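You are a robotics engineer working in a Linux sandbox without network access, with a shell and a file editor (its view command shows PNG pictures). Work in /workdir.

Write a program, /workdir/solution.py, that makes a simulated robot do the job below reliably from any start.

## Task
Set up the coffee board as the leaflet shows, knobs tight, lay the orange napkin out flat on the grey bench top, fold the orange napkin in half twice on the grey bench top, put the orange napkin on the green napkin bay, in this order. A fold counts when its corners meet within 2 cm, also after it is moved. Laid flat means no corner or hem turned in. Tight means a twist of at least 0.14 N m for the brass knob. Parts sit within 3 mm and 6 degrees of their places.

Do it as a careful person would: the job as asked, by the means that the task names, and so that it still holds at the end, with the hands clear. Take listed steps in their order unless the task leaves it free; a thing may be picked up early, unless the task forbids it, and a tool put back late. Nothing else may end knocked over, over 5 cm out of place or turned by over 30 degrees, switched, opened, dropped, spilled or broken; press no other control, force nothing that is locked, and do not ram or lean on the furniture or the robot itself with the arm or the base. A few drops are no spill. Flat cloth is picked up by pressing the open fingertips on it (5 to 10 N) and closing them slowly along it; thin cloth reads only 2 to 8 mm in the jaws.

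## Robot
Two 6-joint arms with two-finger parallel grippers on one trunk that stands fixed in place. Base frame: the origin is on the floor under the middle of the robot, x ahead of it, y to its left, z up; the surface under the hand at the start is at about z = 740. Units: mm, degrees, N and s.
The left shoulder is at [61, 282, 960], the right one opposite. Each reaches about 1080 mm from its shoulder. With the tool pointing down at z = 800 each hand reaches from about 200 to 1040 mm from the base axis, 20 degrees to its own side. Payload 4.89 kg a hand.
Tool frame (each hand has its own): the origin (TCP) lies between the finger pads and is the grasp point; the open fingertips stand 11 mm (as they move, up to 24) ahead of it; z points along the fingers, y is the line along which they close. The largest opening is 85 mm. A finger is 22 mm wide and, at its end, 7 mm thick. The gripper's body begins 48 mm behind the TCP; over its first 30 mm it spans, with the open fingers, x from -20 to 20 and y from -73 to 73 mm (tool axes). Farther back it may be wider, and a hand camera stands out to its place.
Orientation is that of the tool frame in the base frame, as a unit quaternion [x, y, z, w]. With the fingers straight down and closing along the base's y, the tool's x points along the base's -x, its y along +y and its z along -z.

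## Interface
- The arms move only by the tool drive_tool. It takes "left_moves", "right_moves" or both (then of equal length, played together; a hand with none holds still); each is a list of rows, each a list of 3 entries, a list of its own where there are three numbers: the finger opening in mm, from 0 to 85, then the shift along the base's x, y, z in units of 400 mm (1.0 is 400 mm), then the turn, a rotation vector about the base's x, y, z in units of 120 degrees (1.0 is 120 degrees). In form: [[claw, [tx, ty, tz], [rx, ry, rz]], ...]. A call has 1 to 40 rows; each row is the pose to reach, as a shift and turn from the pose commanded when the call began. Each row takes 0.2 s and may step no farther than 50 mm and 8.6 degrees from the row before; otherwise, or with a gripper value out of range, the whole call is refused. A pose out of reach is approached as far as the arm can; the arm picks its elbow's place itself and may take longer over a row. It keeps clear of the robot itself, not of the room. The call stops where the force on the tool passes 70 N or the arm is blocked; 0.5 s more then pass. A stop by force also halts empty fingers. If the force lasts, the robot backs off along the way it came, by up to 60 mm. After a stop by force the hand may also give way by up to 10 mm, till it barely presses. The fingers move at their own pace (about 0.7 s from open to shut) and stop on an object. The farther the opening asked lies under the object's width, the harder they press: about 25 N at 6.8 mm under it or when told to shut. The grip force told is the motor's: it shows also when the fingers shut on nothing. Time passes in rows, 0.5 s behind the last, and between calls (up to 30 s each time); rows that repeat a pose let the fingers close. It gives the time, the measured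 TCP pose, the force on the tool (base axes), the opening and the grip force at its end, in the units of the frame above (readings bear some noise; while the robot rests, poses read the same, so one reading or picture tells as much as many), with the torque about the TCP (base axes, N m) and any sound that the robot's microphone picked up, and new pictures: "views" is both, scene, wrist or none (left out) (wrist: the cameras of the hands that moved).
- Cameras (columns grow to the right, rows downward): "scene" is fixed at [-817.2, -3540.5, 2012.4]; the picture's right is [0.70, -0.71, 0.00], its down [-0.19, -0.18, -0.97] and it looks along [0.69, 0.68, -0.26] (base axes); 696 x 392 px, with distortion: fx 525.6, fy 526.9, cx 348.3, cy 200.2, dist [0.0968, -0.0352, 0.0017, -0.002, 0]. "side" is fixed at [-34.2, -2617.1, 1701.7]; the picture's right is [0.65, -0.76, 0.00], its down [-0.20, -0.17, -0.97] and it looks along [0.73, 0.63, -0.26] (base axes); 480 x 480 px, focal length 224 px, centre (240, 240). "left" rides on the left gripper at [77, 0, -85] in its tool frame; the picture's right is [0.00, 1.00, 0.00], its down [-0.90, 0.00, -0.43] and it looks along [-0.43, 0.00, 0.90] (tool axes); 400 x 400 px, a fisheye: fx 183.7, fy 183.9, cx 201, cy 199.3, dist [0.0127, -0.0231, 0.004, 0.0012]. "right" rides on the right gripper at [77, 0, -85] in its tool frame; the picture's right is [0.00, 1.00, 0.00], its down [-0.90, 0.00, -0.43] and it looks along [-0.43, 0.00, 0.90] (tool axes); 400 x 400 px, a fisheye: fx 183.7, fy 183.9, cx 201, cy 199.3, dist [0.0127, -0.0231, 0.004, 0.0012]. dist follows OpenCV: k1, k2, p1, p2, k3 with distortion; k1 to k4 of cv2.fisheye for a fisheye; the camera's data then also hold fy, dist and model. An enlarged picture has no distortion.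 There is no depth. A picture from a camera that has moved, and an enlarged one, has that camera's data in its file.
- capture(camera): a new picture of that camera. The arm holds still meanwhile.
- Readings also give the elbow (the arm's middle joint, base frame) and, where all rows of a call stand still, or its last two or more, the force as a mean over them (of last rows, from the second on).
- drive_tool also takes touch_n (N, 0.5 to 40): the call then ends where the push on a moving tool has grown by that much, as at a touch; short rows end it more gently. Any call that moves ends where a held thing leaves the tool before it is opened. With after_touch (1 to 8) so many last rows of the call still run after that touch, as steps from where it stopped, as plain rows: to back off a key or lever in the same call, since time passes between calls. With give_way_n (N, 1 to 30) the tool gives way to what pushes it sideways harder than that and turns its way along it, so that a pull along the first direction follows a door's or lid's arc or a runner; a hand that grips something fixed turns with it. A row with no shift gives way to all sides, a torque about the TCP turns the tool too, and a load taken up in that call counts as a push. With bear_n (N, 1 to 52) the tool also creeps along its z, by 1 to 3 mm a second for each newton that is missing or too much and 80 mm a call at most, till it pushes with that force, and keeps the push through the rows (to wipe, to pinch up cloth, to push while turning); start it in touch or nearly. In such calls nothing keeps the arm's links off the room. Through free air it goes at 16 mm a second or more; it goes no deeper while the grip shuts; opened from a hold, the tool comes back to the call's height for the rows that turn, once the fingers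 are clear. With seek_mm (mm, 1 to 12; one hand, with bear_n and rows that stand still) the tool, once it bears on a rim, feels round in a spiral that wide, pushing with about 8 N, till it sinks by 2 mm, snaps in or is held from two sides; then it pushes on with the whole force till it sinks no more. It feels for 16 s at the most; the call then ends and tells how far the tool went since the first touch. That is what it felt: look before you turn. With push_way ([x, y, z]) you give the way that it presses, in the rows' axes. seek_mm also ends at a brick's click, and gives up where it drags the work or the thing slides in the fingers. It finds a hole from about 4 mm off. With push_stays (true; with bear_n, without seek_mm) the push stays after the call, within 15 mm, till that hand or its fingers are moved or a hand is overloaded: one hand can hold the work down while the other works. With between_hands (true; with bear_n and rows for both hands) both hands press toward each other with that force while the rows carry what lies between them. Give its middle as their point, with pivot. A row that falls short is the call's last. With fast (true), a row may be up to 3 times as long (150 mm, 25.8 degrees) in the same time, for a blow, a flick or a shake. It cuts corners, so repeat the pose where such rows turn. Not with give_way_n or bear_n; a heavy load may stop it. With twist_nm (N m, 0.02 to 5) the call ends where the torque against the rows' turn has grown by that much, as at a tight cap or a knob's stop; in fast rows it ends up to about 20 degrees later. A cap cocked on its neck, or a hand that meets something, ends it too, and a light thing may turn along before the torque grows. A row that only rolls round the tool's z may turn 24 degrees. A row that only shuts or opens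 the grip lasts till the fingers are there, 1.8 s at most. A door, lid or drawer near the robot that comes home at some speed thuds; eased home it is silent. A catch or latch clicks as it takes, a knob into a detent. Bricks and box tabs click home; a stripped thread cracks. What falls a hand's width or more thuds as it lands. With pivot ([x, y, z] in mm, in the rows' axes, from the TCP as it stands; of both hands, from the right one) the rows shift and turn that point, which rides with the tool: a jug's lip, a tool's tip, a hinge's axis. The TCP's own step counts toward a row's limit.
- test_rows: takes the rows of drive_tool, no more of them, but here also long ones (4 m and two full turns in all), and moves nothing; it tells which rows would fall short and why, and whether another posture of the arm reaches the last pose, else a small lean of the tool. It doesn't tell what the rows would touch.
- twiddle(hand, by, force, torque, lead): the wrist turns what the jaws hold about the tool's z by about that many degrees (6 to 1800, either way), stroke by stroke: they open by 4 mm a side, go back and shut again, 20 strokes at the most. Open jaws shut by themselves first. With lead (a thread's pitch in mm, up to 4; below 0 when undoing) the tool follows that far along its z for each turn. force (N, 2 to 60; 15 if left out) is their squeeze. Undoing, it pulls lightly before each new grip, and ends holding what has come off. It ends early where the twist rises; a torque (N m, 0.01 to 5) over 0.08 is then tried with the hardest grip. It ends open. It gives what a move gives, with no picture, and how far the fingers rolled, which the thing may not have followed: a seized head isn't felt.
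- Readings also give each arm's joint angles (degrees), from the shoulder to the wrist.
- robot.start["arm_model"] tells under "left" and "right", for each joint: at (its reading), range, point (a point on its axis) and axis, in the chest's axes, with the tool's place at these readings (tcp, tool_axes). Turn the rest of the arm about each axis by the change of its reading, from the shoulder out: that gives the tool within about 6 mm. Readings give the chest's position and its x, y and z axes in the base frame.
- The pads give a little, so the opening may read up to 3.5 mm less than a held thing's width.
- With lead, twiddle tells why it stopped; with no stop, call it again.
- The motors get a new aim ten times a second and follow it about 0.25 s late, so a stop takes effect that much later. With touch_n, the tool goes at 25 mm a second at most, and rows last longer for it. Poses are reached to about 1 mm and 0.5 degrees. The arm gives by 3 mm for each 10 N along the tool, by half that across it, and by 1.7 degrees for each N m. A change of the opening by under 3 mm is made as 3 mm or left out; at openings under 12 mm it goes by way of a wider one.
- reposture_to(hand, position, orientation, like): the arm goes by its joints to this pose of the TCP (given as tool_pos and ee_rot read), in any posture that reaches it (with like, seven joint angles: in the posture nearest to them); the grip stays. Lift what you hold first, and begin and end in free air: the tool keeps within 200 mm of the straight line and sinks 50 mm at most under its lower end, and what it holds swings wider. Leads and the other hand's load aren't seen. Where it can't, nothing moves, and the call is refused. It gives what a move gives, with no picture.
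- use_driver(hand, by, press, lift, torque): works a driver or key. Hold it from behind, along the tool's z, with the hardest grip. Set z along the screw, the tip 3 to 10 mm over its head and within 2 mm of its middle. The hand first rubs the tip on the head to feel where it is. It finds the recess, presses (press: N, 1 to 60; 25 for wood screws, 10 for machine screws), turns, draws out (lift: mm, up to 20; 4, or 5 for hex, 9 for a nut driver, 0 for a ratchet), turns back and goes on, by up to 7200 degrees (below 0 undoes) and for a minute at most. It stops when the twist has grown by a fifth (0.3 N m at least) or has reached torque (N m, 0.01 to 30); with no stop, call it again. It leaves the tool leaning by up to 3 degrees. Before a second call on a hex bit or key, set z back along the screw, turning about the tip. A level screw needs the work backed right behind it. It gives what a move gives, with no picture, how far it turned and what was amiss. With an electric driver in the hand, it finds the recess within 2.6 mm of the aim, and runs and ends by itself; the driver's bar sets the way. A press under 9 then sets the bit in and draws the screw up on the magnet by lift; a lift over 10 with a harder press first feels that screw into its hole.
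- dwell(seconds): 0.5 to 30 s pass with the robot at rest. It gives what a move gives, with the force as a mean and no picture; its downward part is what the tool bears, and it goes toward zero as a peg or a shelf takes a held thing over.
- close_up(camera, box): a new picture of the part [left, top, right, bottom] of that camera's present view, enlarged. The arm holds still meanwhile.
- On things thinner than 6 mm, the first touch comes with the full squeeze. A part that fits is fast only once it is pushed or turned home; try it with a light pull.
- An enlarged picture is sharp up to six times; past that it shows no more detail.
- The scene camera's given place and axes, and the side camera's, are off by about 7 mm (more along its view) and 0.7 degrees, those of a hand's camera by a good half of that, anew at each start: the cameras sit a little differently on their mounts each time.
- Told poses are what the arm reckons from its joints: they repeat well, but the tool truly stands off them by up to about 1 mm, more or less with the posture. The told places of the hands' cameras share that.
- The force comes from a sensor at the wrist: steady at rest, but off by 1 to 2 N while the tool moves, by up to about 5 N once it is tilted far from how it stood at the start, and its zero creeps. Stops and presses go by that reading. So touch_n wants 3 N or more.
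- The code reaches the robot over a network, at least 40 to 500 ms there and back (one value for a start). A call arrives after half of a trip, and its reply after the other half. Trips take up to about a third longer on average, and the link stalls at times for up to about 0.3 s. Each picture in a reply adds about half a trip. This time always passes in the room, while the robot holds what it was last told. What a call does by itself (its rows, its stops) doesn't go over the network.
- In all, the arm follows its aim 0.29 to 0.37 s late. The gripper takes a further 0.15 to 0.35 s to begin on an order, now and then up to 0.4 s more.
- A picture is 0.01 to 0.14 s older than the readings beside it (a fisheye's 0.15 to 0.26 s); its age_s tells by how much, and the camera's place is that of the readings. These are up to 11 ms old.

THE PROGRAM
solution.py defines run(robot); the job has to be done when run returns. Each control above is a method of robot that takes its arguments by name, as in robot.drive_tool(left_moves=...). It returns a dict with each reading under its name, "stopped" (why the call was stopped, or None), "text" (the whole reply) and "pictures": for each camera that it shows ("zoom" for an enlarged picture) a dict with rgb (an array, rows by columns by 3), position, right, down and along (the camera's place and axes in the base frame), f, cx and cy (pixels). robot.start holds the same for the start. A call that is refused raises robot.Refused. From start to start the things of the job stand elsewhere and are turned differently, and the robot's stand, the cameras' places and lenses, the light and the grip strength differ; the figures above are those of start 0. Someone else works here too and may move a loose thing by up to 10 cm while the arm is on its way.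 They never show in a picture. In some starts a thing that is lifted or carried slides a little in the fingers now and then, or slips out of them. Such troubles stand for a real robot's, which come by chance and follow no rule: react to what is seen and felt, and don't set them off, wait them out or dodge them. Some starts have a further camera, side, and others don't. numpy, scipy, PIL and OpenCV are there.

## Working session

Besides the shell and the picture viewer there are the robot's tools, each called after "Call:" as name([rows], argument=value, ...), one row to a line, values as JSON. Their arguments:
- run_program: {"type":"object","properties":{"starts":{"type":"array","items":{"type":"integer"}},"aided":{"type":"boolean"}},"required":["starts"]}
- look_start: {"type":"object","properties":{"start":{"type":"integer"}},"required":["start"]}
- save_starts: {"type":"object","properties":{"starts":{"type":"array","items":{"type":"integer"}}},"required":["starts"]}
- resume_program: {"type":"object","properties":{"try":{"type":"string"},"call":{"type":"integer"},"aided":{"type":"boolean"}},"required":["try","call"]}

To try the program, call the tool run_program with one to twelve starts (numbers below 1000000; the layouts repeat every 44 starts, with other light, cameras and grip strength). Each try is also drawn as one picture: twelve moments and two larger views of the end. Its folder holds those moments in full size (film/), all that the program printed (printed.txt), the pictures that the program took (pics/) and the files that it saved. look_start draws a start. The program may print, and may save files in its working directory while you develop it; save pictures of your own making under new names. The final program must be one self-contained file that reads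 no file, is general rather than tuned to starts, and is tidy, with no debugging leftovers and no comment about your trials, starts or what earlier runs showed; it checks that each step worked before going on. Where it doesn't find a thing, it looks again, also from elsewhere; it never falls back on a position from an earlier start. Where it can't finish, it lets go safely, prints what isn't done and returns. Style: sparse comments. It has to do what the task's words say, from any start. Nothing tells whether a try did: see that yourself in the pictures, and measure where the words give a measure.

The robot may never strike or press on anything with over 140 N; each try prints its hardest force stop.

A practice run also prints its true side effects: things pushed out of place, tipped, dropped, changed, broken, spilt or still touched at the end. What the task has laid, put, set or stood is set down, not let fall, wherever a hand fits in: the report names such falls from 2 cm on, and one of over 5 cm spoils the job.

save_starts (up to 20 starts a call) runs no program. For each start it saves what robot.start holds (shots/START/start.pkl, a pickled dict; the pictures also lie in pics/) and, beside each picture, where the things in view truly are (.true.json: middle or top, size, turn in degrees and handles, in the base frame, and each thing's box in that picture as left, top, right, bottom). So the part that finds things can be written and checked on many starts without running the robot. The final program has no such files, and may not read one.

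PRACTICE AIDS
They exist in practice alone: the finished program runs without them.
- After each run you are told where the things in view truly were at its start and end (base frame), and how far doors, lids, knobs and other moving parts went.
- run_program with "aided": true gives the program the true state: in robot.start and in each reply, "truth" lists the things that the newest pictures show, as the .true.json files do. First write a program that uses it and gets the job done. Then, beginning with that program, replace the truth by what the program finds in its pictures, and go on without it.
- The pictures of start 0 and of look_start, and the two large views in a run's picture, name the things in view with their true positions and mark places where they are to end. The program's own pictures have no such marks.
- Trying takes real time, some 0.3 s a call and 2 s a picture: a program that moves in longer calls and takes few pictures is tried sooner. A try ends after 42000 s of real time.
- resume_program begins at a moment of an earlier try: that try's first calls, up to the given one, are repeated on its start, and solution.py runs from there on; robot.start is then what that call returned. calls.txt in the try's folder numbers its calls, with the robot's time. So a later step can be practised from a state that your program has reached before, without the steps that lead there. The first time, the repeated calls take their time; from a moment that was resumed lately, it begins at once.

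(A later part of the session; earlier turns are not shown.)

```bash
cd /workdir; cat src/d_things.py src/e_scene.py
```

```text
# ---------------------------------------------------------------- the things

class Kind:
    """A kind of thing: its edges, coloured spots, solids (x, y, half x, half y, rounding, top) and grip."""

    def __init__(self, name, edges, spots, solids, period=0, grip=None):
        self.name, self.edges, self.period = name, edges, period
        self.spots = {tone: np.array(points, float) for tone, points in spots.items()}
        self.solids = np.array(solids, float)
        self.width, self.depth, self.sides = grip or (None, None, None)
        self.height = self.solids[:, 5].max()
        self.radius = (norm(np.abs(self.solids[:, :2]) + self.solids[:, 2:4]) + self.solids[:, 4]).max()
        self.points = np.concatenate([edge(400 * (way(a) + UP))[::3, 0] for edge in edges for a in (40, 160, 280)])

    def hull(self, place, margin=0.0):
        """The modelled edges in the world, spread sideways by a margin."""
        return (place.world(self.points)[:, None] + ring(np.zeros(3), margin, 4 if margin else 1)).reshape(-1, 3)


def pot(name, outer, height, foot, spots, depth):
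    edges = [rim(outer, height), rim(outer - 3, height), flank(foot, 2, outer, height - 2), rim(foot, 0, wall=1)]
    return Kind(name, edges, spots, [(0, 0, 0, 0, outer, height)], grip=(2 * outer, depth, None))


def dots(xs, ys, z):
    return [(x, y, z) for x in xs for y in ys]


def page(s, t):
    """A point of the leaning leaflet, from its lower right corner."""
    return np.array([s, t * np.sin(np.radians(25)), t * np.cos(np.radians(25))])


SOCKETS = [(35, 48), (150, 48)]
WELLS = {"mug": (92.5, 48, 30), "sugar pot": (32, -58, 24), "milk pot": (96, -58, 22), "glass": (158, -58, 19)}
BAY = np.array([-98.0, 0.0, 8.0])

BOARD = Kind("board",
             [*oblong((195, 100), 16), bar((-9, -88, 16), (-9, 88, 16)),
              *[rim(r, 16, (x, y)) for x, y, r in WELLS.values()],
              *[edge for socket in SOCKETS for edge in oblong((10.4, 10.4), 27, socket)]],
             {"green": dots((-165, -98, -30), (-65, 65), 8), "wood": dots((5, 65, 125, 185), (-90, -10, 90), 16)},
             [(93, 0, 102, 100, 0, 16), (-191, 0, 4, 100, 0, 16), (-98, 95, 90, 5, 0, 16), (-98, -95, 90, 5, 0, 16),
              *[(x, y, 10.4, 10.4, 0, 27) for x, y in SOCKETS]], 360)
LEAFLET = Kind("leaflet",
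               [bar(page(*a), page(*b)) for a, b in (((-151, 14), (-17, 14)), ((-17, 14), (-17, 83)),
                                                     ((-17, 83), (-151, 83)), ((-151, 83), (-151, 14)))],
               {"green": [page(s, t) for s in (-140, -100) for t in (25, 70)] + [page(-268, 56)],
                "pale": [page(s, t) for s in (-7, -162, -310) for t in (25, 75)]},
               [(-210, 110 + t / 2, 210, 110 - t / 2, 0, (t + 15) * 2.15) for t in range(0, 120, 14)], 360)
HOLDER = Kind("post holder", oblong((50, 25), 24, foot=0),
              {"wood": dots((-43, 0, 43), (-18, 18), 24), "plain": dots((-66, 66), (0,), 24) + [(0, 38, 24), (0, -38, 0)]},
              [(0, 0, 50, 25, 0, 24)], 180)
POST = Kind("post", [*oblong((7, 7), 110, foot=22), flank(3, 113, 3, 128)],
            {"brown": [(0, 0, z) for z in (25, 40, 55, 70)], "brass": [(0, 0, 117), (0, 0, 123)]},
            [(0, 0, 7, 7, 0, 110), (0, 0, 0, 0, 3, 130)], 90, (14, 78, (0, 90)))
BRIDGE = Kind("bridge", [*oblong((70, 34), 10), rim(23.2, 10), rim(3.8, 10, (57.5, 0)), rim(3.8, 10, (-57.5, 0))],
              {"brown": dots((-62, -35, 35, 62), (-24, 24), 10), "plain": dots((-8, 8), (0,), 5)},
              [(0, 0, 70, 34, 0, 10)], 180, (68, 1.5, (0,)))
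KNOB = Kind("knob", [rim(10.6, 15.5), rim(10.8, 0, wall=1), flank(10.8, 1, 10.8, 13)],
            {"brass": ring(12 * UP, 5, 6), "plain": ring(8 * UP, 20, 6)}, [(0, 0, 0, 0, 11, 17)], 0, (21.5, 3, None))
HANDLE = [np.array(p, float) for p in ((0, -31, 49), (0, -42, 49), (0, -47, 43), (0, -47, 22))]
MUG = Kind("mug", [rim(29, 60), rim(26, 60), flank(29, 2, 29, 58), rim(29, 0, wall=1),
                   tube(*HANDLE[:2], 3), tube(*HANDLE[2:], 3)],
           {"red": np.r_[ring(60 * UP, 27.5, 8), dots((0,), (-35, -39, -43, -45), 48)], "plain": ring(60 * UP, 12, 4)},
           [(0, 0, 0, 0, 29, 60), (0, -38, 0, 9, 3, 52)], 360, (58, 38, (35, 45, 60, 90, 120, 135, 145)))
DRIPPER = Kind("dripper", [rim(37, 62), rim(34, 62), flank(24.5, 34, 35.4, 60), rim(29, 11.5, wall=1)],
               {"pale": np.r_[ring(62 * UP, 35.5, 8), ring(62 * UP, 20, 4)]}, [(0, 0, 0, 0, 37, 62)], 0, (73.5, 48, None))
FILTER = Kind("filter", [rim(38, 44.8), rim(27.4, 44.8), rim(38, 42, wall=1)],
              {"black": ring(45 * UP, 33, 8), "brass": ring(45 * UP, 17, 6)}, [(0, 0, 0, 0, 38, 45)], 0, (76, 36, None))
LID = Kind("lid", [rim(23.9, 10.2), rim(23.9, 6.6, wall=1), flank(7, 12, 7, 22)],
           {"brown": np.r_[ring(10 * UP, 17, 8), [(0, 0, 15)]], "plain": ring(8 * UP, 34, 6)},
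           [(0, 0, 0, 0, 24, 11), (0, 0, 0, 0, 7, 24)], 0, (14, 13, None))
SUGAR = pot("sugar pot", 23, 40, 23, {"dim": ring(40 * UP, 12, 6), "plain": ring(40 * UP, 21.5, 8)}, 14)
MILK = pot("milk pot", 21, 55, 21, {"black": ring(55 * UP, 14, 8), "plain": ring(55 * UP, 19.5, 8)}, 28)
GLASS = pot("glass", 21, 62, 18, {"blue": np.r_[ring(62 * UP, 19.5, 8), ring(45 * UP, 9, 4)]}, 36)
COUNTS = {BOARD: 1, LEAFLET: 1, HOLDER: 1, BRIDGE: 1, FILTER: 1, MUG: 1, GLASS: 1, DRIPPER: 1, LID: 1, MILK: 1, SUGAR: 1,
          KNOB: 2, POST: 2}


class Chart:
    """One picture laid out on the bench's level, for sweeping a model over it."""

    def __init__(self, view, grid):
        self.view, self.grid = view, grid
        points = grid.points(BENCH)
        self.seen = view.shows(points).astype(np.float32)
        self.tones = view.tones(points)
        slopes = [ndimage.gaussian_filter(self.tones * [1, 0.8, 0.8], (0.8, 0.8, 0), order=order)
                  for order in ((1, 0, 0), (0, 1, 0))]
        across = [np.minimum(norm(slopes[0] * c + slopes[1] * s) / 0.1, 1.5) for c, s, _ in way(np.arange(4) * 45.0)]
        self.layers = {k: cv2.dilate(np.clip(across[k] - across[k - 2], 0, 1).astype(np.float32), np.ones((3, 3)))
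                       * self.seen for k in range(4)}

    def layer(self, key):
        if key not in self.layers:
            self.layers[key] = likeness(self.tones, key).astype(np.float32) * self.seen
        return self.layers[key]

    def sweep(self, keys, offsets, region):
        """The mean of the layers at the offsets, for a thing standing at each cell of the region."""
        eye, total, count = self.view.eye, 0, 0
        for key, offset in zip(keys, offsets):
            scale = (eye[2] - BENCH) / (eye[2] - offset[2])
            row, column = self.grid.cells(eye[:2] + (region.low + offset[:2] - eye[:2]) * scale)
            step = scale * region.pitch / self.grid.pitch
            matrix = np.array([[step, 0, column], [0, step, row]])
            value, seen = [cv2.warpAffine(image, matrix, region.shape[::-1], flags=cv2.WARP_INVERSE_MAP)
                           for image in (self.layer(key), self.seen)]
            total, count = total + value, count + seen
        return total / np.maximum(count, 0.7 * len(offsets))

    def search(self, kind, region, z=BENCH, yaws=None, most=4):
        """The likeliest places of a thing of this kind, best first."""
        yaws = np.arange(0, kind.period or 1, 15.0) if yaws is None else yaws
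        narrow = max(region.shape) * region.pitch < 100
        eye = self.view.eye - region.place(np.array(region.shape) / 2, 0) if narrow else np.array([0, 0.01, 1e4])
        scores = []
        for yaw in yaws:
            place = Place(z * UP, yaw)
            pairs = place.world(np.concatenate([edge(place.local(eye)) for edge in kind.edges]))
            pairs = pairs[::len(pairs) // 50 + 1]
            turns = np.round(heading((pairs[:, 1] - pairs[:, 0]).T) / 45 + 2).astype(int) % 4
            score = 0.1 + self.sweep(turns, pairs[:, 0], region)
            for tone, points in kind.spots.items():
                score = score * (0.1 + 0.9 * self.sweep([tone] * len(points), place.world(points), region))
            scores.append(cv2.GaussianBlur(score, (3, 3), 0))
        best = np.max(scores, 0)
        peaks = np.argwhere(best >= ndimage.maximum_filter(best, int(24 / region.pitch) | 1))
        peaks = sorted(map(tuple, peaks), key=lambda cell: -best[cell])[:most]
        return [(best[cell], Place(region.place(cell, z), yaws[np.argmax([s[cell] for s in scores])])) for cell in peaks]


def colouring(kind, place, view):
    """How well the worst of the thing's colours shows."""
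    shares = []
    for tone, points in kind.spots.items():
        points = place.world(points)
        seen = view.shows(points)
        shares.append((likeness(view.tones(points), tone) * seen).sum() / max(seen.sum(), 0.5 * len(seen)))
    return min(shares)


# ---------------------------------------------------------------- what stands where

class Thing:
    def __init__(self, kind, place):
        self.kind, self.place, self.fixed = kind, place, False

    def gaps(self, points):
        """Level and upright distances of points from each of the thing's solids."""
        local, solids = self.place.local(points)[..., None, :], self.kind.solids
        beyond = np.abs(local[..., :2] - solids[:, :2]) - solids[:, 2:4]
        return norm(np.maximum(beyond, 0)) + np.minimum(beyond.max(-1), 0) - solids[:, 4], local[..., 2] - solids[:, 5]


def body(hand, pos, turn, opening):
    """Points on the underside of the hand and wrist."""
    half, end = opening / 2, tip(opening)
    finger = np.array([(11, half, end), (11, half + 7, end), (11, half + 13, end - 6), (13, half + 14, end - 38),
                       (15, half + 33, end - 47), (15, half + 32, end - 62), (14, 61 + half / 4.5, end - 85)])
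    points = [finger * [x, y, 1] for x in (1, 0, -1) for y in (1, -1)]
    points += [dots((-20, 20), (-20, 0, 20), -48), dots((-56, -40, 66, 82), (-15, 0, 15), -84),
               dots((96,), (-14, 14), -105), ring(-102 * UP, 38), ring(-190 * UP, 45, 8)]
    rot = frame(*turn)
    joint, wrist = hand.posture(pos, rot)[3], pos - rot.apply(hand.length * UP)
    shell = np.r_[ring(-35 * UP, 55, 6), [-68 * UP]]
    return np.concatenate([rot.apply(np.concatenate(points)) + pos, joint + shell, (joint + wrist) / 2 + shell])


def doubt(kind, shift=2.0, turn=3.0, rise=0.0, lean=0.0):
    return [shift, shift, rise, lean, lean, turn if kind.period else 0]


def borne_out(kind, place, view):
    log('   check', kind.name, place.pos, round(place.yaw, 1), support(kind.edges, place, view), colouring(kind, place, view))  #dev
    keep(kind.name.replace(' ', '_'), view, (place.pos, place.rot.as_quat()))  #dev
    return support(kind.edges, place, view) > 0.55 and colouring(kind, place, view) > 0.4


def pinpoint(hand, kind, guess, reach=12.0, view=None):
    """The exact place of a thing that should stand near the guess, or None."""
    view = view or close_up(hand, kind.hull(guess, reach / 2 + 3))
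    pitch = max(1.0, kind.radius / 70)
    corners = view.lift(view.project(kind.hull(guess, reach + 14)), BENCH)
    chart = Chart(view, Grid(corners.min(0), corners.max(0), pitch))
    spread = np.degrees(min(reach / kind.radius, 0.75))
    yaws = guess.yaw + np.linspace(-spread, spread, 9) if kind.period else [guess.yaw]
    places = [fit(kind.edges, place, [view], doubt(kind), np.array([2, 1.2, 0.7, 0.5]) * pitch)
              for _, place in chart.search(kind, Grid.around(guess.pos, reach, pitch), guess.pos[2], yaws, 1)]
    return places[0] if borne_out(kind, places[0], view) else None


class Scene:
    AREA = Grid((400, -480), (1120, 850), 3.0)

    def __init__(self, bot):
        self.bot, self.things, self.cloth, self.front = bot, [], np.zeros((0, 3)), 520.0

    def all(self, kind):
        return [thing for thing in self.things if thing.kind is kind]

    def one(self, kind):
        if not self.all(kind):
            raise Trouble(f"the {kind.name} was not found")
        return self.all(kind)[0]

    def missing(self):
        return [kind for kind, count in COUNTS.items() if len(self.all(kind)) < count]

    def crowding(self, points, skip=()):
        """How tight it is for points that come straight down to these places; infinite if they would touch."""
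        if points[:, 2].min() < BENCH + 0.8:
            return np.inf
        cost = 0.0
        for thing in self.things:
            if thing not in skip and norm(thing.place.pos - points[0]) < thing.kind.radius + 380:
                level, upright = thing.gaps(points)
                gap = np.maximum(level, 4 * upright).min()
                cost += np.inf if gap < 2.5 else np.exp(-gap / 8)
        low = points[points[:, 2] < BENCH + 50]
        if len(low) and len(self.cloth):
            cost += 0.4 * np.exp(-norm(low[:, None, :2] - self.cloth[:, :2]).min() / 15)
        return cost

    def headroom(self, points, skip=(), margin=18):
        """By how much the points must be raised to pass over everything near them."""
        need = BENCH + 60 - points[..., 2].min()
        for thing in self.things:
            if thing not in skip:
                level, upright = thing.gaps(points)
                need = max(need, np.where(level < margin, margin - upright, -np.inf).max())
        return need

    def taken(self, kind, place, view):
        """Whether a likely place is merely a known thing, or a drawing on the leaflet."""
        for thing in self.things:
            if thing.kind is LEAFLET:
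                sheet = view.project(thing.place.world([page(s, t) for s, t in ((0, 0), (0, 297), (-420, 297), (-420, 0))]))
                if cv2.pointPolygonTest(sheet.astype(np.float32), view.project(place.pos).tolist(), False) > 0:
                    return True
            elif not (kind is POST and thing.kind is HOLDER and place.pos[2] > BENCH + 3) and thing.gaps(place.pos)[0].min() < 5:
                return True
        return False

    def scan(self, hand, kinds=COUNTS):
        """Looks for whatever is still missing in what the hand's camera sees now."""
        view = picture(hand)
        if hand.white is None:
            balance(view)
        keep('scan', view)  #dev
        chart = Chart(view, Grid(self.AREA.low - 40, (1300, 900), 2.0))
        for kind in [kind for kind in self.missing() if kind in kinds]:
            yaws = np.arange(-115, -64, 5.0) if kind in (BOARD, LEAFLET) else [0.0] if kind is POST else None
            if kind is POST and not self.all(HOLDER):
                continue
            found = chart.search(kind, self.AREA, yaws=yaws, most=8)
            if kind is POST:
                found = [(1, self.one(HOLDER).place * Place((x, 0, 6))) for x in (-28, 28)] + found
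            found = [place for score, place in found if score > 0.15 and not self.taken(kind, place, view)]
            for guess in found[:COUNTS[kind] + 1]:
                if kind in self.missing() and not self.taken(kind, guess, view) and view.shows(kind.hull(guess)).mean() > 0.5:
                    place = pinpoint(hand, kind, guess, 14 if kind is not POST else 6)
                    if place is not None and not self.taken(kind, place, view):
                        self.things.append(Thing(kind, place))
```

```bash
cd /workdir; cat src/f_moves.py src/g_board.py; cat dev/devhead.py dev/s1.py dev/mk.sh dev/lib.py
```

```text
# ---------------------------------------------------------------- moving about

def within_reach(hand, pos, turn):
    pos = np.array(pos, float)
    for _ in range(80):
        if hand.posture(pos, frame(*turn))[0] > 4:
            break
        pos += 5 * unit(at(hand.base - pos, 0)) * (1 if norm((pos - hand.base)[:2]) > 600 else -1)
    return pos


def guarded(reply):
    if reply["stopped"]:
        raise Trouble(f"a move was stopped: {reply['stopped']}")


def travel(scene, hand, goal, turn, opening=None, load=None):
    """Up, across and down to the goal, no higher than the things on the way demand; ends at rest."""
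    start, goal = hand.pos, np.asarray(goal, float)
    turn = hand.unwound(start, hand.turn, goal, (list(turn) + [0.0, 0.0])[:3])
    level = 0.0
    for s in np.linspace(0, 1, int(max(norm((goal - start)[:2]) / 15, np.abs(turn - hand.turn).max() / 10)) + 2):
        pos, lean = at(start + (goal - start) * s, 900), hand.turn + (turn - hand.turn) * s
        points = body(hand, pos, lean, max(hand.width, opening or 0))
        if load is not None:
            points = np.r_[points, load.kind.hull(Place(pos, frame(*lean)) * load.held)]
        level = max(level, 900 + scene.headroom(points, [load]))
    high = [at(start, max(level, start[2])), at(goal, max(level, goal[2]))]
    guarded(hand.go((within_reach(hand, high[0], hand.turn),), (within_reach(hand, high[1], turn), turn, opening),
                    (goal,), (None,), (None,)))


def park(scene, hand):
    """Takes a hand out of the other's way."""
    spot = np.array([430.0, 90 + hand.side * 560, 1010.0])
    if norm(hand.pos - spot) > 30:
        travel(scene, hand, spot, (0, 0), 85)


def look_over(scene, hand, spot, z=1080.0, yaw=0.0):
    """Holds the camera high over a spot, or as near to that as the arm reaches."""
    park(scene, hand.other)
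    turn = (yaw, 10.0)
    travel(scene, hand, within_reach(hand, at(spot, z) + 60 * way(yaw), turn), turn, 85)


def calibrate(scene, hand):
    """Finds how the camera really sits on the hand, from several views of the board."""
    board = scene.one(BOARD)
    park(scene, hand.other)
    middle, views = board.place.world([93, 0, 16]), []
    for yaw, offset in ((0, (-40, 60, 290)), (75, (10, 70, 190)), (150, (-70, 30, 240)), (-75, (-30, -110, 230)),
                        (0, (20, -90, 180)), (-150, (-90, -10, 210))):
        pos = within_reach(hand, middle + offset, (yaw, 0))
        if hand.reaches(pos, (yaw, 0), 0):
            travel(scene, hand, pos, (yaw, 0), 85)
            views.append(close_up(hand, ring(middle, 125)))
            keep('cal', views[-1])  #dev
    place = fit(BOARD.edges, board.place, views, [8, 8, 0, 0, 0, 2], (9, 7, 5, 4, 3, 2, 1.2, 0.8, 0.5), mount=True)
    log('calibrated', hand.name, hand.mount, place.pos, place.yaw, np.array([support(BOARD.edges, place, v) for v in views]))  #dev
    if np.median([support(BOARD.edges, place, view) for view in views]) < 0.7:
        hand.mount = np.zeros(6)
        return False
    board.place = place
    return True


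def find_all(scene, kinds=COUNTS, near=None):
    """Looks from one place after another until none of these kinds is missing."""
    left, right = scene.bot.hands
    spots = [(left, (700, 300), 0), (right, (780, -120), 0), (left, (600, 560), 20), (right, (620, -150), -20),
             (left, (620, 80), -20), (right, (850, 0), 50), (right, (850, -300), -50), (left, (800, 620), 40)]
    if near is not None:
        spots = [(left if near[1] > 60 else right, near, yaw) for yaw in (0, 60)] + spots
    for hand, spot, yaw in spots:
        if not set(kinds) & set(scene.missing()):
            break
        look_over(scene, hand, spot, yaw=yaw)
        scene.scan(hand, kinds)
    log('missing', [k.name for k in scene.missing() if k in kinds])  #dev


def survey(scene):
    left, right = scene.bot.hands
    scene.bot.together(*[[(at(hand.pos, max(hand.pos[2], 1060)), None, 85)] for hand in scene.bot.hands])
    find_all(scene, [BOARD, LEAFLET])
    for hand in (left, right):
        if not calibrate(scene, hand):
            raise Trouble(f"the {hand.name} camera could not be checked against the board")
        look_over(scene, hand, (700, 100 + 220 * hand.side))
        scene.scan(hand)
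    find_all(scene)


# ---------------------------------------------------------------- handling rigid parts

def clearing(kind):
    """The opening with which the fingers pass the thing."""
    return min(85.0, kind.width + 14)


def grip_point(kind, place, turn):
    inset = min(15.0, (kind.height - kind.depth) / 2)
    pos = place.world((kind.depth + inset) * UP) - frame(*turn).apply((tip(kind.width) - inset) * UP)
    lean = np.radians(abs(turn[1]))
    return at(pos, max(pos[2], BENCH + 1.5 + tip(kind.width) * np.cos(lean) + 11 * np.sin(lean)))


def grips(scene, hand, thing, place, tilts=(0,), spare=12):
    """The ways in which the hand can hold the thing at this place, as (cost, side, turn)."""
    kind, ways = thing.kind, []
    for side, flip, tilt in itertools.product(kind.sides or range(0, 180, 15), (0, 180), tilts):
        turn = (wrap(place.yaw + side + flip), tilt)
        pos = grip_point(kind, place, turn)
        if hand.reaches(pos, turn, spare) and hand.reaches(pos + 70 * UP, turn, 1):
            cost = scene.crowding(body(hand, pos, turn, clearing(kind)), [thing])
            if cost < np.inf:
                ways.append((cost + abs(tilt) / 150 + (turn[0] / 600) ** 2, side + flip, turn))
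    return ways


def pairing(kind, takes, puts):
    """The cheapest way to take and put with one grip, as (cost, turn to take, turn to put)."""
    pairs = [(take[0] + put[0], take[2], put[2]) for take in takes for put in puts
             if take[2][1] == put[2][1] and (not kind.period or abs(wrap(take[1] - put[1], kind.period)) < 1)]
    return min(pairs, default=(np.inf,))


def route(scene, thing, goal):
    """The hand, grips and place for the next leg; a thing beyond one hand's reach goes by a free spot on the bench."""
    kind, options = thing.kind, []
    puts = {hand: grips(scene, hand, thing, goal, spare=25) for hand in scene.bot.hands}
    for hand in scene.bot.hands:
        options.append((*pairing(kind, grips(scene, hand, thing, thing.place), puts[hand]), hand, goal))
    best = min(options, key=lambda option: option[0])
    if best[0] < 1.6:
        return best[1:]
    spots = [np.array([x, y, BENCH]) for x in np.arange(scene.front + 90, 860, 30) for y in np.arange(-200, 420, 30)]
    room = lambda spot: min([other.gaps(spot)[0].min() for other in scene.things if other is not thing]
                            + list(norm(scene.cloth[:, :2] - spot[:2]) - 10))
    spots = sorted(spots, key=lambda spot: norm(spot - thing.place.pos) / 25 - min(room(spot), kind.radius + 50))
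    spots = [spot for spot in spots if room(spot) > kind.radius + 8]
    for hand in scene.bot.hands:
        takes = grips(scene, hand, thing, thing.place, (0, 15, -15, 30, -30, 42, -42))
        tilts, tried = {take[2][1] for take in sorted(takes)[:8]}, 0
        for spot in spots if takes else ():
            rest = Place(spot, goal.yaw)
            if tried < 5 and hand.reaches(spot + 100 * UP, (0, 0), 30):
                onward = min(pairing(kind, grips(scene, last, thing, rest, spare=25), puts[last])[0] for last in puts)
                if onward < np.inf:
                    cost, *turns = pairing(kind, takes, grips(scene, hand, thing, rest, tilts))
                    options.append((cost + onward + 0.6, *turns, hand, rest))
                    tried += 1
    best = min(options, key=lambda option: option[0])
    if best[0] == np.inf:
        raise Trouble(f"neither hand can get at the {kind.name}")
    return best[1:]


def tool(hand):
    return Place(hand.pos, hand.rot)


def lower(hand, goal, turn, step=5.0, touch=5.0):
    """Down to the goal, ending early at a touch; tells how much of the way is left."""
    hand.go((goal, turn), step=step, touch_n=touch)
    return hand.pos[2] - goal[2]


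def refind(scene, thing):
    """Searches for a thing that is no longer where it was."""
    log('refind', thing.kind.name)  #dev
    scene.things.remove(thing)
    known = list(scene.things)
    find_all(scene, [thing.kind], thing.place.pos)
    found = [other for other in scene.all(thing.kind) if other not in known]
    if not found:
        raise Trouble(f"the {thing.kind.name} is lost")
    thing.place = found[0].place
    scene.things[scene.things.index(found[0])] = thing


def take(scene, hand, thing, turn):
    """Looks at the thing from just above, grips and lifts it; False where it has to be planned anew."""
    kind = thing.kind
    pos, rise = grip_point(kind, thing.place, turn), kind.height - kind.depth + 32
    travel(scene, hand, pos + rise * UP, turn, 85)
    place = pinpoint(hand, kind, thing.place, 8)
    if place is None:
        refind(scene, thing)
        return False
    log(' seen', kind.name, place.pos, 'moved', place.pos - thing.place.pos, versus(scene.bot, kind.name, place))  #dev
    turned = wrap(place.yaw - thing.place.yaw) if kind.period else 0.0
    moved, thing.place = norm(place.pos - thing.place.pos), place
    if moved > 4 or abs(turned) > 8:
        return False
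    turn = (turn[0] + turned, turn[1])
    pos = grip_point(kind, place, turn)
    hand.go((pos + (rise - 22) * UP, turn, clearing(kind)), (None,), (None,))
    hand.settle(pos + (rise - 22) * UP, turn)
    if lower(hand, pos, turn) > 2.5:
        log(' blocked', hand.pos - pos, hand.force)  #dev
        hand.go((pos + rise * UP,))
        return False
    hand.settle(pos, turn)
    hand.grip(max(kind.width - 8, 0))
    log(' gripped', kind.name, hand.width, hand.pos - pos, hand.force, scene.bot.now[hand.name + '_grasp_force'])  #dev
    if abs(hand.width - kind.width + 1.5) > 3.5:
        hand.grip(clearing(kind))
        hand.go((pos + rise * UP,))
        return False
    thing.held = tool(hand).inverse() * place
    thing.held.pos[1] = 0
    return not hand.go((hand.pos + 28 * UP,), step=10)["stopped"]


def check_hold(hand, thing):
    """Measures how the thing sits in the fingers now."""
    kind, guess = thing.kind, tool(hand) * thing.held
    view = close_up(hand, kind.hull(guess, 8))
    place = fit(kind.edges, guess, [view], [1.5, 0.4, 1.5, 0, 1.5, 3 * (kind is MUG)], (2, 1.2, 0.7, 0.5), tool(hand))
    keep('held_' + kind.name.replace(' ', '_'), view, (place.pos, place.rot.as_quat()))  #dev
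    held = tool(hand).inverse() * place
    log(' held', kind.name, hand.width, 'change', held.pos - thing.held.pos, (held.rot * thing.held.rot.inv()).as_rotvec(degrees=True), support(kind.edges, place, view), versus(hand.bot, kind.name, place))  #dev
    thing.held = held


def aim(thing, goal, yaw):
    """The tool pose, near this yaw, that brings the held thing level onto the goal."""
    axis = thing.held.rot.apply(UP)
    tilt = np.degrees(np.arctan2(-axis[0], -axis[2]))
    if thing.kind.period:
        yaw += wrap(goal.yaw - Place(np.zeros(3), frame(yaw, tilt) * thing.held.rot).yaw, thing.kind.period)
    return goal.pos - frame(yaw, tilt).apply(thing.held.pos), (yaw, tilt)


def check_board(scene, hand):
    """Where the board lies as seen from the hand's present pose."""
    board = scene.one(BOARD)
    view = close_up(hand, board.place.world(dots((-15, 200), (-105, 105), 16)))
    place = fit(BOARD.edges, board.place, [view], doubt(BOARD, 2, 1, 1, 0.2), (3, 2, 1.2, 0.8, 0.5))
    keep('board', view, (place.pos, place.rot.as_quat()))  #dev
    log(' board', place.pos - board.place.pos, place.yaw - board.place.yaw, place.lean, support(BOARD.edges, place, view))  #dev
    return place


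def put(scene, hand, thing, goal, yaw, seat=None, entry=0.0):
    """Carries the held thing over the goal and lets it down until it bears."""
    kind = thing.kind
    pos, turn = aim(thing, goal, yaw)
    travel(scene, hand, pos + (entry + 22) * UP, turn, load=thing)
    check_hold(hand, thing)
    if seat is not None:
        goal = Place(at((check_board(scene, hand) * seat).pos, goal.pos[2]), goal.yaw)
    pos, turn = aim(thing, goal, turn[0])
    hand.settle(pos + (entry + 4) * UP, turn, 0.2)
    log(' above', hand.pos - pos, (hand.rot * frame(*turn).inv()).as_rotvec(degrees=True), hand.force)  #dev
    left = lower(hand, pos - 8 * UP, turn, 1.5, 4) - 8
    log(' down', kind.name, left, hand.pos - pos, hand.force, scene.bot.now['stopped'])  #dev
    thing.place = Place(goal.pos + left * UP, goal.yaw)
    return left


def let_go(scene, hand, thing):
    kind = thing.kind
    hand.grip(clearing(kind))
    guarded(hand.go((hand.pos + (kind.height - kind.depth + 32) * UP,), (None, None, 85), (None,), (None,), step=20))
    place = pinpoint(hand, kind, thing.place, 5)
    log(' after', kind.name, place and place.pos - thing.place.pos, [x for x in true(scene.bot, {v: k for k, v in _NM.items()}[kind.name])])  #dev


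def install(scene, thing, seat, entry):
    for _ in range(8):
        goal = scene.one(BOARD).place * seat
        taking, putting, hand, rest = route(scene, thing, goal)
        log('route', thing.kind.name, hand.name, np.array(taking), np.array(putting), 'relay' if rest is not goal else '', rest.pos)  #dev
        park(scene, hand.other)
        if not take(scene, hand, thing, taking):
            continue
        if rest is goal:
            put(scene, hand, thing, goal, putting[0], seat, entry)
            if thing.kind is KNOB:
                for _ in range(4):
                    r = scene.bot.call("twiddle", hand=hand.name, by=1800, force=20, torque=0.2, lead=1.0)
                    log(r['text'])
                    if 'twist' in r['text'] or 'torque' in r['text'].replace('ft_torque', ''): break
                hand.claw = hand.width
                hand.turn[0] = heading(hand.rot.apply([-1, 0, 0]))
                thing.place = tool(hand) * thing.held
            let_go(scene, hand, thing)
            return
        put(scene, hand, thing, rest, putting[0])
        let_go(scene, hand, thing)
    raise Trouble(f"the {thing.kind.name} could not be put in its place")


def set_up_board(scene):
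    for post, socket in zip(sorted(scene.all(POST), key=lambda post: -post.place.pos[1]), SOCKETS):
        install(scene, post, Place((*socket, 8)), 19)
    install(scene, scene.one(MUG), Place((*WELLS["mug"][:2], 12)), 4)
    z = scene.one(POST).place.pos[2] - BENCH + 110
    install(scene, scene.one(BRIDGE), Place((92.5, 48, z)), 20)
    for knob, socket in zip(scene.all(KNOB), SOCKETS):
        install(scene, knob, Place((*socket, z + 17)), 3)
    install(scene, scene.one(DRIPPER), Place((92.5, 48, z - 1.5)), 12)
    install(scene, scene.one(FILTER), Place((92.5, 48, z - 1.5 + 20)), 42)
    for kind in (SUGAR, MILK, GLASS):
        install(scene, scene.one(kind), Place((*WELLS[kind.name][:2], 12)), 4)
    install(scene, scene.one(LID), Place((*WELLS["sugar pot"][:2], 12 + 34)), 6)


# ---- dev only
import time as _time, pickle as _pickle
_T0=[None]
def log(*a):
    with open('log.txt','a') as f:
        with np.printoptions(precision=2,suppress=True,linewidth=200): print(*[round(x,2) if isinstance(x,float) else x for x in a],file=f)
_N=[0]
def trace(bot,name,args,reply):
    _N[0]+=1
    if _T0[0] is None: _T0[0]=_time.time()
    hs=[h for h in bot.hands if h.name+'_moves' in args or args.get('hand')==h.name or args.get('camera')==h.name]
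    o={k:v for k,v in args.items() if not k.endswith('_moves')}
    extra=[l for l in reply['text'].split('\n') if not l.startswith(('time','left_','right_','chest','left joints','right joints'))]
    with open('trace.txt','a') as f:
        print(_N[0],f"t={bot.now['time']} rt={_time.time()-_T0[0]:.0f}",name,o,*[f"{h.name} {h.pos.tolist()} w={h.width} F={h.force.tolist()}" for h in hs if name!='close_up'],'STOP:'+str(reply['stopped']) if reply.get('stopped') else '',extra if name!='close_up' else '',file=f)
def true(bot,name):
    t=bot.now.get('truth'); 
    if t is None: return []
    t=t['things'] if isinstance(t,dict) else t
    return [x for x in t if x['name']==name]
# ---- end dev
_K=[0]
def keep(tag,v,extra=None):
    _K[0]+=1
    with open(f'v{_K[0]:03d}_{tag}.pkl','wb') as f:
        _pickle.dump(dict(tag=tag,hand=v.hand.name,data=dict(v.data),tool=(v.tool[0],v.tool[1].as_quat(),v.tool[2]),extra=extra,mount=v.hand.mount,white=v.hand.white,call=_N[0]),f)
_NM={'coffee board':'board','coffee dripper':'dripper','mesh filter':'filter','enamel mug':'mug','sugar pot':'sugar pot','milk pot':'milk pot','small water glass':'glass','sugar pot lid':'lid','stand bridge':'bridge','stand post':'post','brass knob':'knob','post holder':'post holder','leaflet':'leaflet'}
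def versus(bot,name,place):
    t=bot.now.get('truth')
    if t is None: return ''
    t=t['things'] if isinstance(t,dict) else t
    c=[x for x in t if _NM.get(x['name'])==name and 'centre' in x]
    if not c: return 'no truth'
    x=min(c,key=lambda x:norm(np.array(x['centre'])-place.pos)); p=at(x['centre'],x['foot_top_z'][0])
    if name=='mug': p=p-10.5*way(x['yaw']-90)
    return f"[err {np.round(place.pos-p,1).tolist()} yaw {wrap(place.yaw-x['yaw'],90 if name=='post' else 180):.1f} truetilt {x['tilt']}]"
import traceback
def run(robot):
    b=Bot(robot); sc=Scene(b)
    try:
        survey(sc)
        for t in sc.things: log(t.kind.name,t.place.pos,t.place.yaw)
        t=true(b,'orange napkin')
        if t: sc.cloth=np.array([np.dot(w,t[0]['corners']) for w in np.random.dirichlet([.7]*4,60)])
        set_up_board(sc)
    except Exception as e: log('TROUBLE',traceback.format_exc())
#!/bin/bash
# usage: mk.sh experiment.py  -> solution.py = src + dev helpers + experiment
cd /workdir; cat src/*.py dev/devhead.py "$@" > solution.py; python3 -c "import ast;ast.parse(open('/workdir/solution.py').read())"; date
import sys,glob,pickle,json,os
exec(''.join(open(f).read() for f in sorted(glob.glob('/workdir/src/*.py'))))
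def trace(*a): pass
def keep(*a): pass
def versus(*a): return ''
def log(*a): print(*a)
np.set_printoptions(precision=2,suppress=True,linewidth=200)
class FH:
    def __init__(s,name): s.name=name; s.white=None; s.mount=np.zeros(6); s.side=1 if name=='left' else -1
def views(d,pat='*'):
    H={n:FH(n) for n in('left','right')}; out=[]
    for f in sorted(glob.glob(f'{d}/v[0-9][0-9][0-9]_{pat}.pkl')):
        r=pickle.load(open(f,'rb')); h=H[r['hand']]; h.pos,h.rot,h.width=r['tool'][0],Rot.from_quat(r['tool'][1]),r['tool'][2]
        if 'mount' in r:
            h=FH(r['hand']); h.pos,h.rot,h.width=r['tool'][0],Rot.from_quat(r['tool'][1]),r['tool'][2]; h.mount=r['mount']; h.white=r['white']
        v=View(r['data'],h); v.call=r.get('call'); v.tag=r['tag']; v.file=f; v.extra=r.get('extra'); out.append(v)
    return out
def bgr(v,s=1):
    im=np.clip(v.rgb,0,255).astype(np.uint8)[:,:,::-1].copy()
    return cv2.resize(im,None,fx=s,fy=s,interpolation=cv2.INTER_CUBIC) if s!=1 else im
sys.path.insert(0,'/workdir/dev')
from mg import montage
def show(ims,cols=4,out='/workdir/dev/m.png',rot=False,size=None): montage(ims,out,cols,rot,size)
def draw(v,items,s=2,text=None):
    im=bgr(v,s)
    for model,place in items:
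        pairs=place.world(outline(model,place,v)); 
        if not len(pairs): continue
        px=v.project(pairs[:,0]); _,_,w,near=match(v,pairs,0.6)
        for p,ok in zip(px,(w>.3)&near):
            cv2.circle(im,tuple(np.round(((p+.5)*s-.5)*8).astype(int)),int(9+2*s),(0,255,0) if ok else (255,0,255),-1,cv2.LINE_AA,3)
    if text: cv2.putText(im,text,(3,18),0,.55,(255,255,255),3); cv2.putText(im,text,(3,18),0,.55,(0,0,0),1)
    return im
def measure(build,g0,items,slack,reaches=(1.5,1,.7,.5,.5),mount=False,gs=2.0):
    """joint fit of shape parameters; items: list of [place, views]"""
    keys=list(g0); g=np.array([g0[k] for k in keys],float); free=np.flatnonzero(slack)
    for reach in reaches:
        hands=list({id(v.hand):v.hand for _,vs in items for v in vs}.values()) if mount else []
        n=len(g)+len(items)*len(free)+6*len(hands)
        H=np.zeros((n,n)); b=np.zeros(n); rows=[]
        M=build(**dict(zip(keys,g))); Ms=[build(**dict(zip(keys,g+1e-3*np.eye(len(g))[k]))) for k in range(len(g))]
        for i,(pl,vs) in enumerate(items):
            for v in vs:
                v.mounted(v.hand.mount); e=outline(M,pl,v); q,a,w,_=match(v,pl.world(e),reach)
                f=lambda pl,e:((v.project(pl.world(e[:,0]))-q)*a).sum(1)
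                r=f(pl,e); J=np.zeros((len(r),n))
                for k,m in enumerate(Ms):
                    e2=outline(m,pl,v)
                    if len(e2)==len(e): J[:,k]=(f(pl,e2)-r)/1e-3
                for j,k in enumerate(free):
                    d=np.eye(6)[k]*.01; J[:,len(g)+i*len(free)+j]=(f(Place(pl.pos+d[:3],Rot.from_rotvec(d[3:],degrees=True)*pl.rot),e)-r)/.01
                if mount:
                    o=len(g)+len(items)*len(free)+6*[id(h) for h in hands].index(id(v.hand))
                    for k in range(6): v.mounted(v.hand.mount+np.eye(6)[k]*.01); J[:,o+k]=(f(pl,e)-r)/.01
                    v.mounted(v.hand.mount)
                rows.append((J,r,w,np.full(len(r),max(.5,.3*reach*v.focal[0]/norm(pl.pos-v.eye)))))
        J,r,w,wd=[np.concatenate(x) for x in zip(*rows)]; st=np.zeros(n)
        pri=np.r_[np.full(len(g),gs),np.tile(np.array(slack)[free],len(items)),np.tile([3,3,3,.5,.5,.5],len(hands))]**-2.0
        for _ in range(6):
            W=w/(1+((r+J@st)/wd)**2)/(4*wd**2); st=-np.linalg.solve(J.T@(J*W[:,None])+np.diag(pri),J.T@(W*r))
        g+=st[:len(g)]
        for i,it in enumerate(items):
            d=np.zeros(6); d[free]=st[len(g)+i*len(free):len(g)+(i+1)*len(free)]; it[0]=Place(it[0].pos+d[:3],Rot.from_rotvec(d[3:],degrees=True)*it[0].rot)
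        for j,h in enumerate(hands): o=len(g)+len(items)*len(free)+6*j; h.mount=h.mount+st[o:o+6]
    for _,vs in items:
        for v in vs: v.mounted(v.hand.mount)
    return dict(zip(keys,np.round(g,2).tolist()))
from ov import truth
def startviews(n):
    s=pickle.load(open(f'/workdir/shots/{n}/start.pkl','rb')); out=[]
    for k in('left','right'):
        h=FH(k); h.pos,h.rot,h.width=np.array(s[k+'_tool_pos']),Rot.from_quat(s[k+'_ee_rot']),85.
        out.append(View(s['pictures'][k],h))
    return out

KINDS={k.name.replace(' ','_'):k for k in COUNTS}
def checks(d,pat='*',sel=None,cols=6,size=320):
    ims=[]
    for v in views(d,pat):
        k=KINDS.get(v.tag.replace('held_',''))
        if k is None or v.extra is None: continue
        pl=Place(v.extra[0],Rot.from_quat(v.extra[1])); s,c=support(k.edges,pl,v),colouring(k,pl,v)
        if sel and not sel(v,s,c): continue
        ims.append(draw(v,[(k.edges,pl)],1,f'{os.path.basename(v.file)[1:4]} {v.tag} {s:.2f} {c:.2f}'))
    return ims
```

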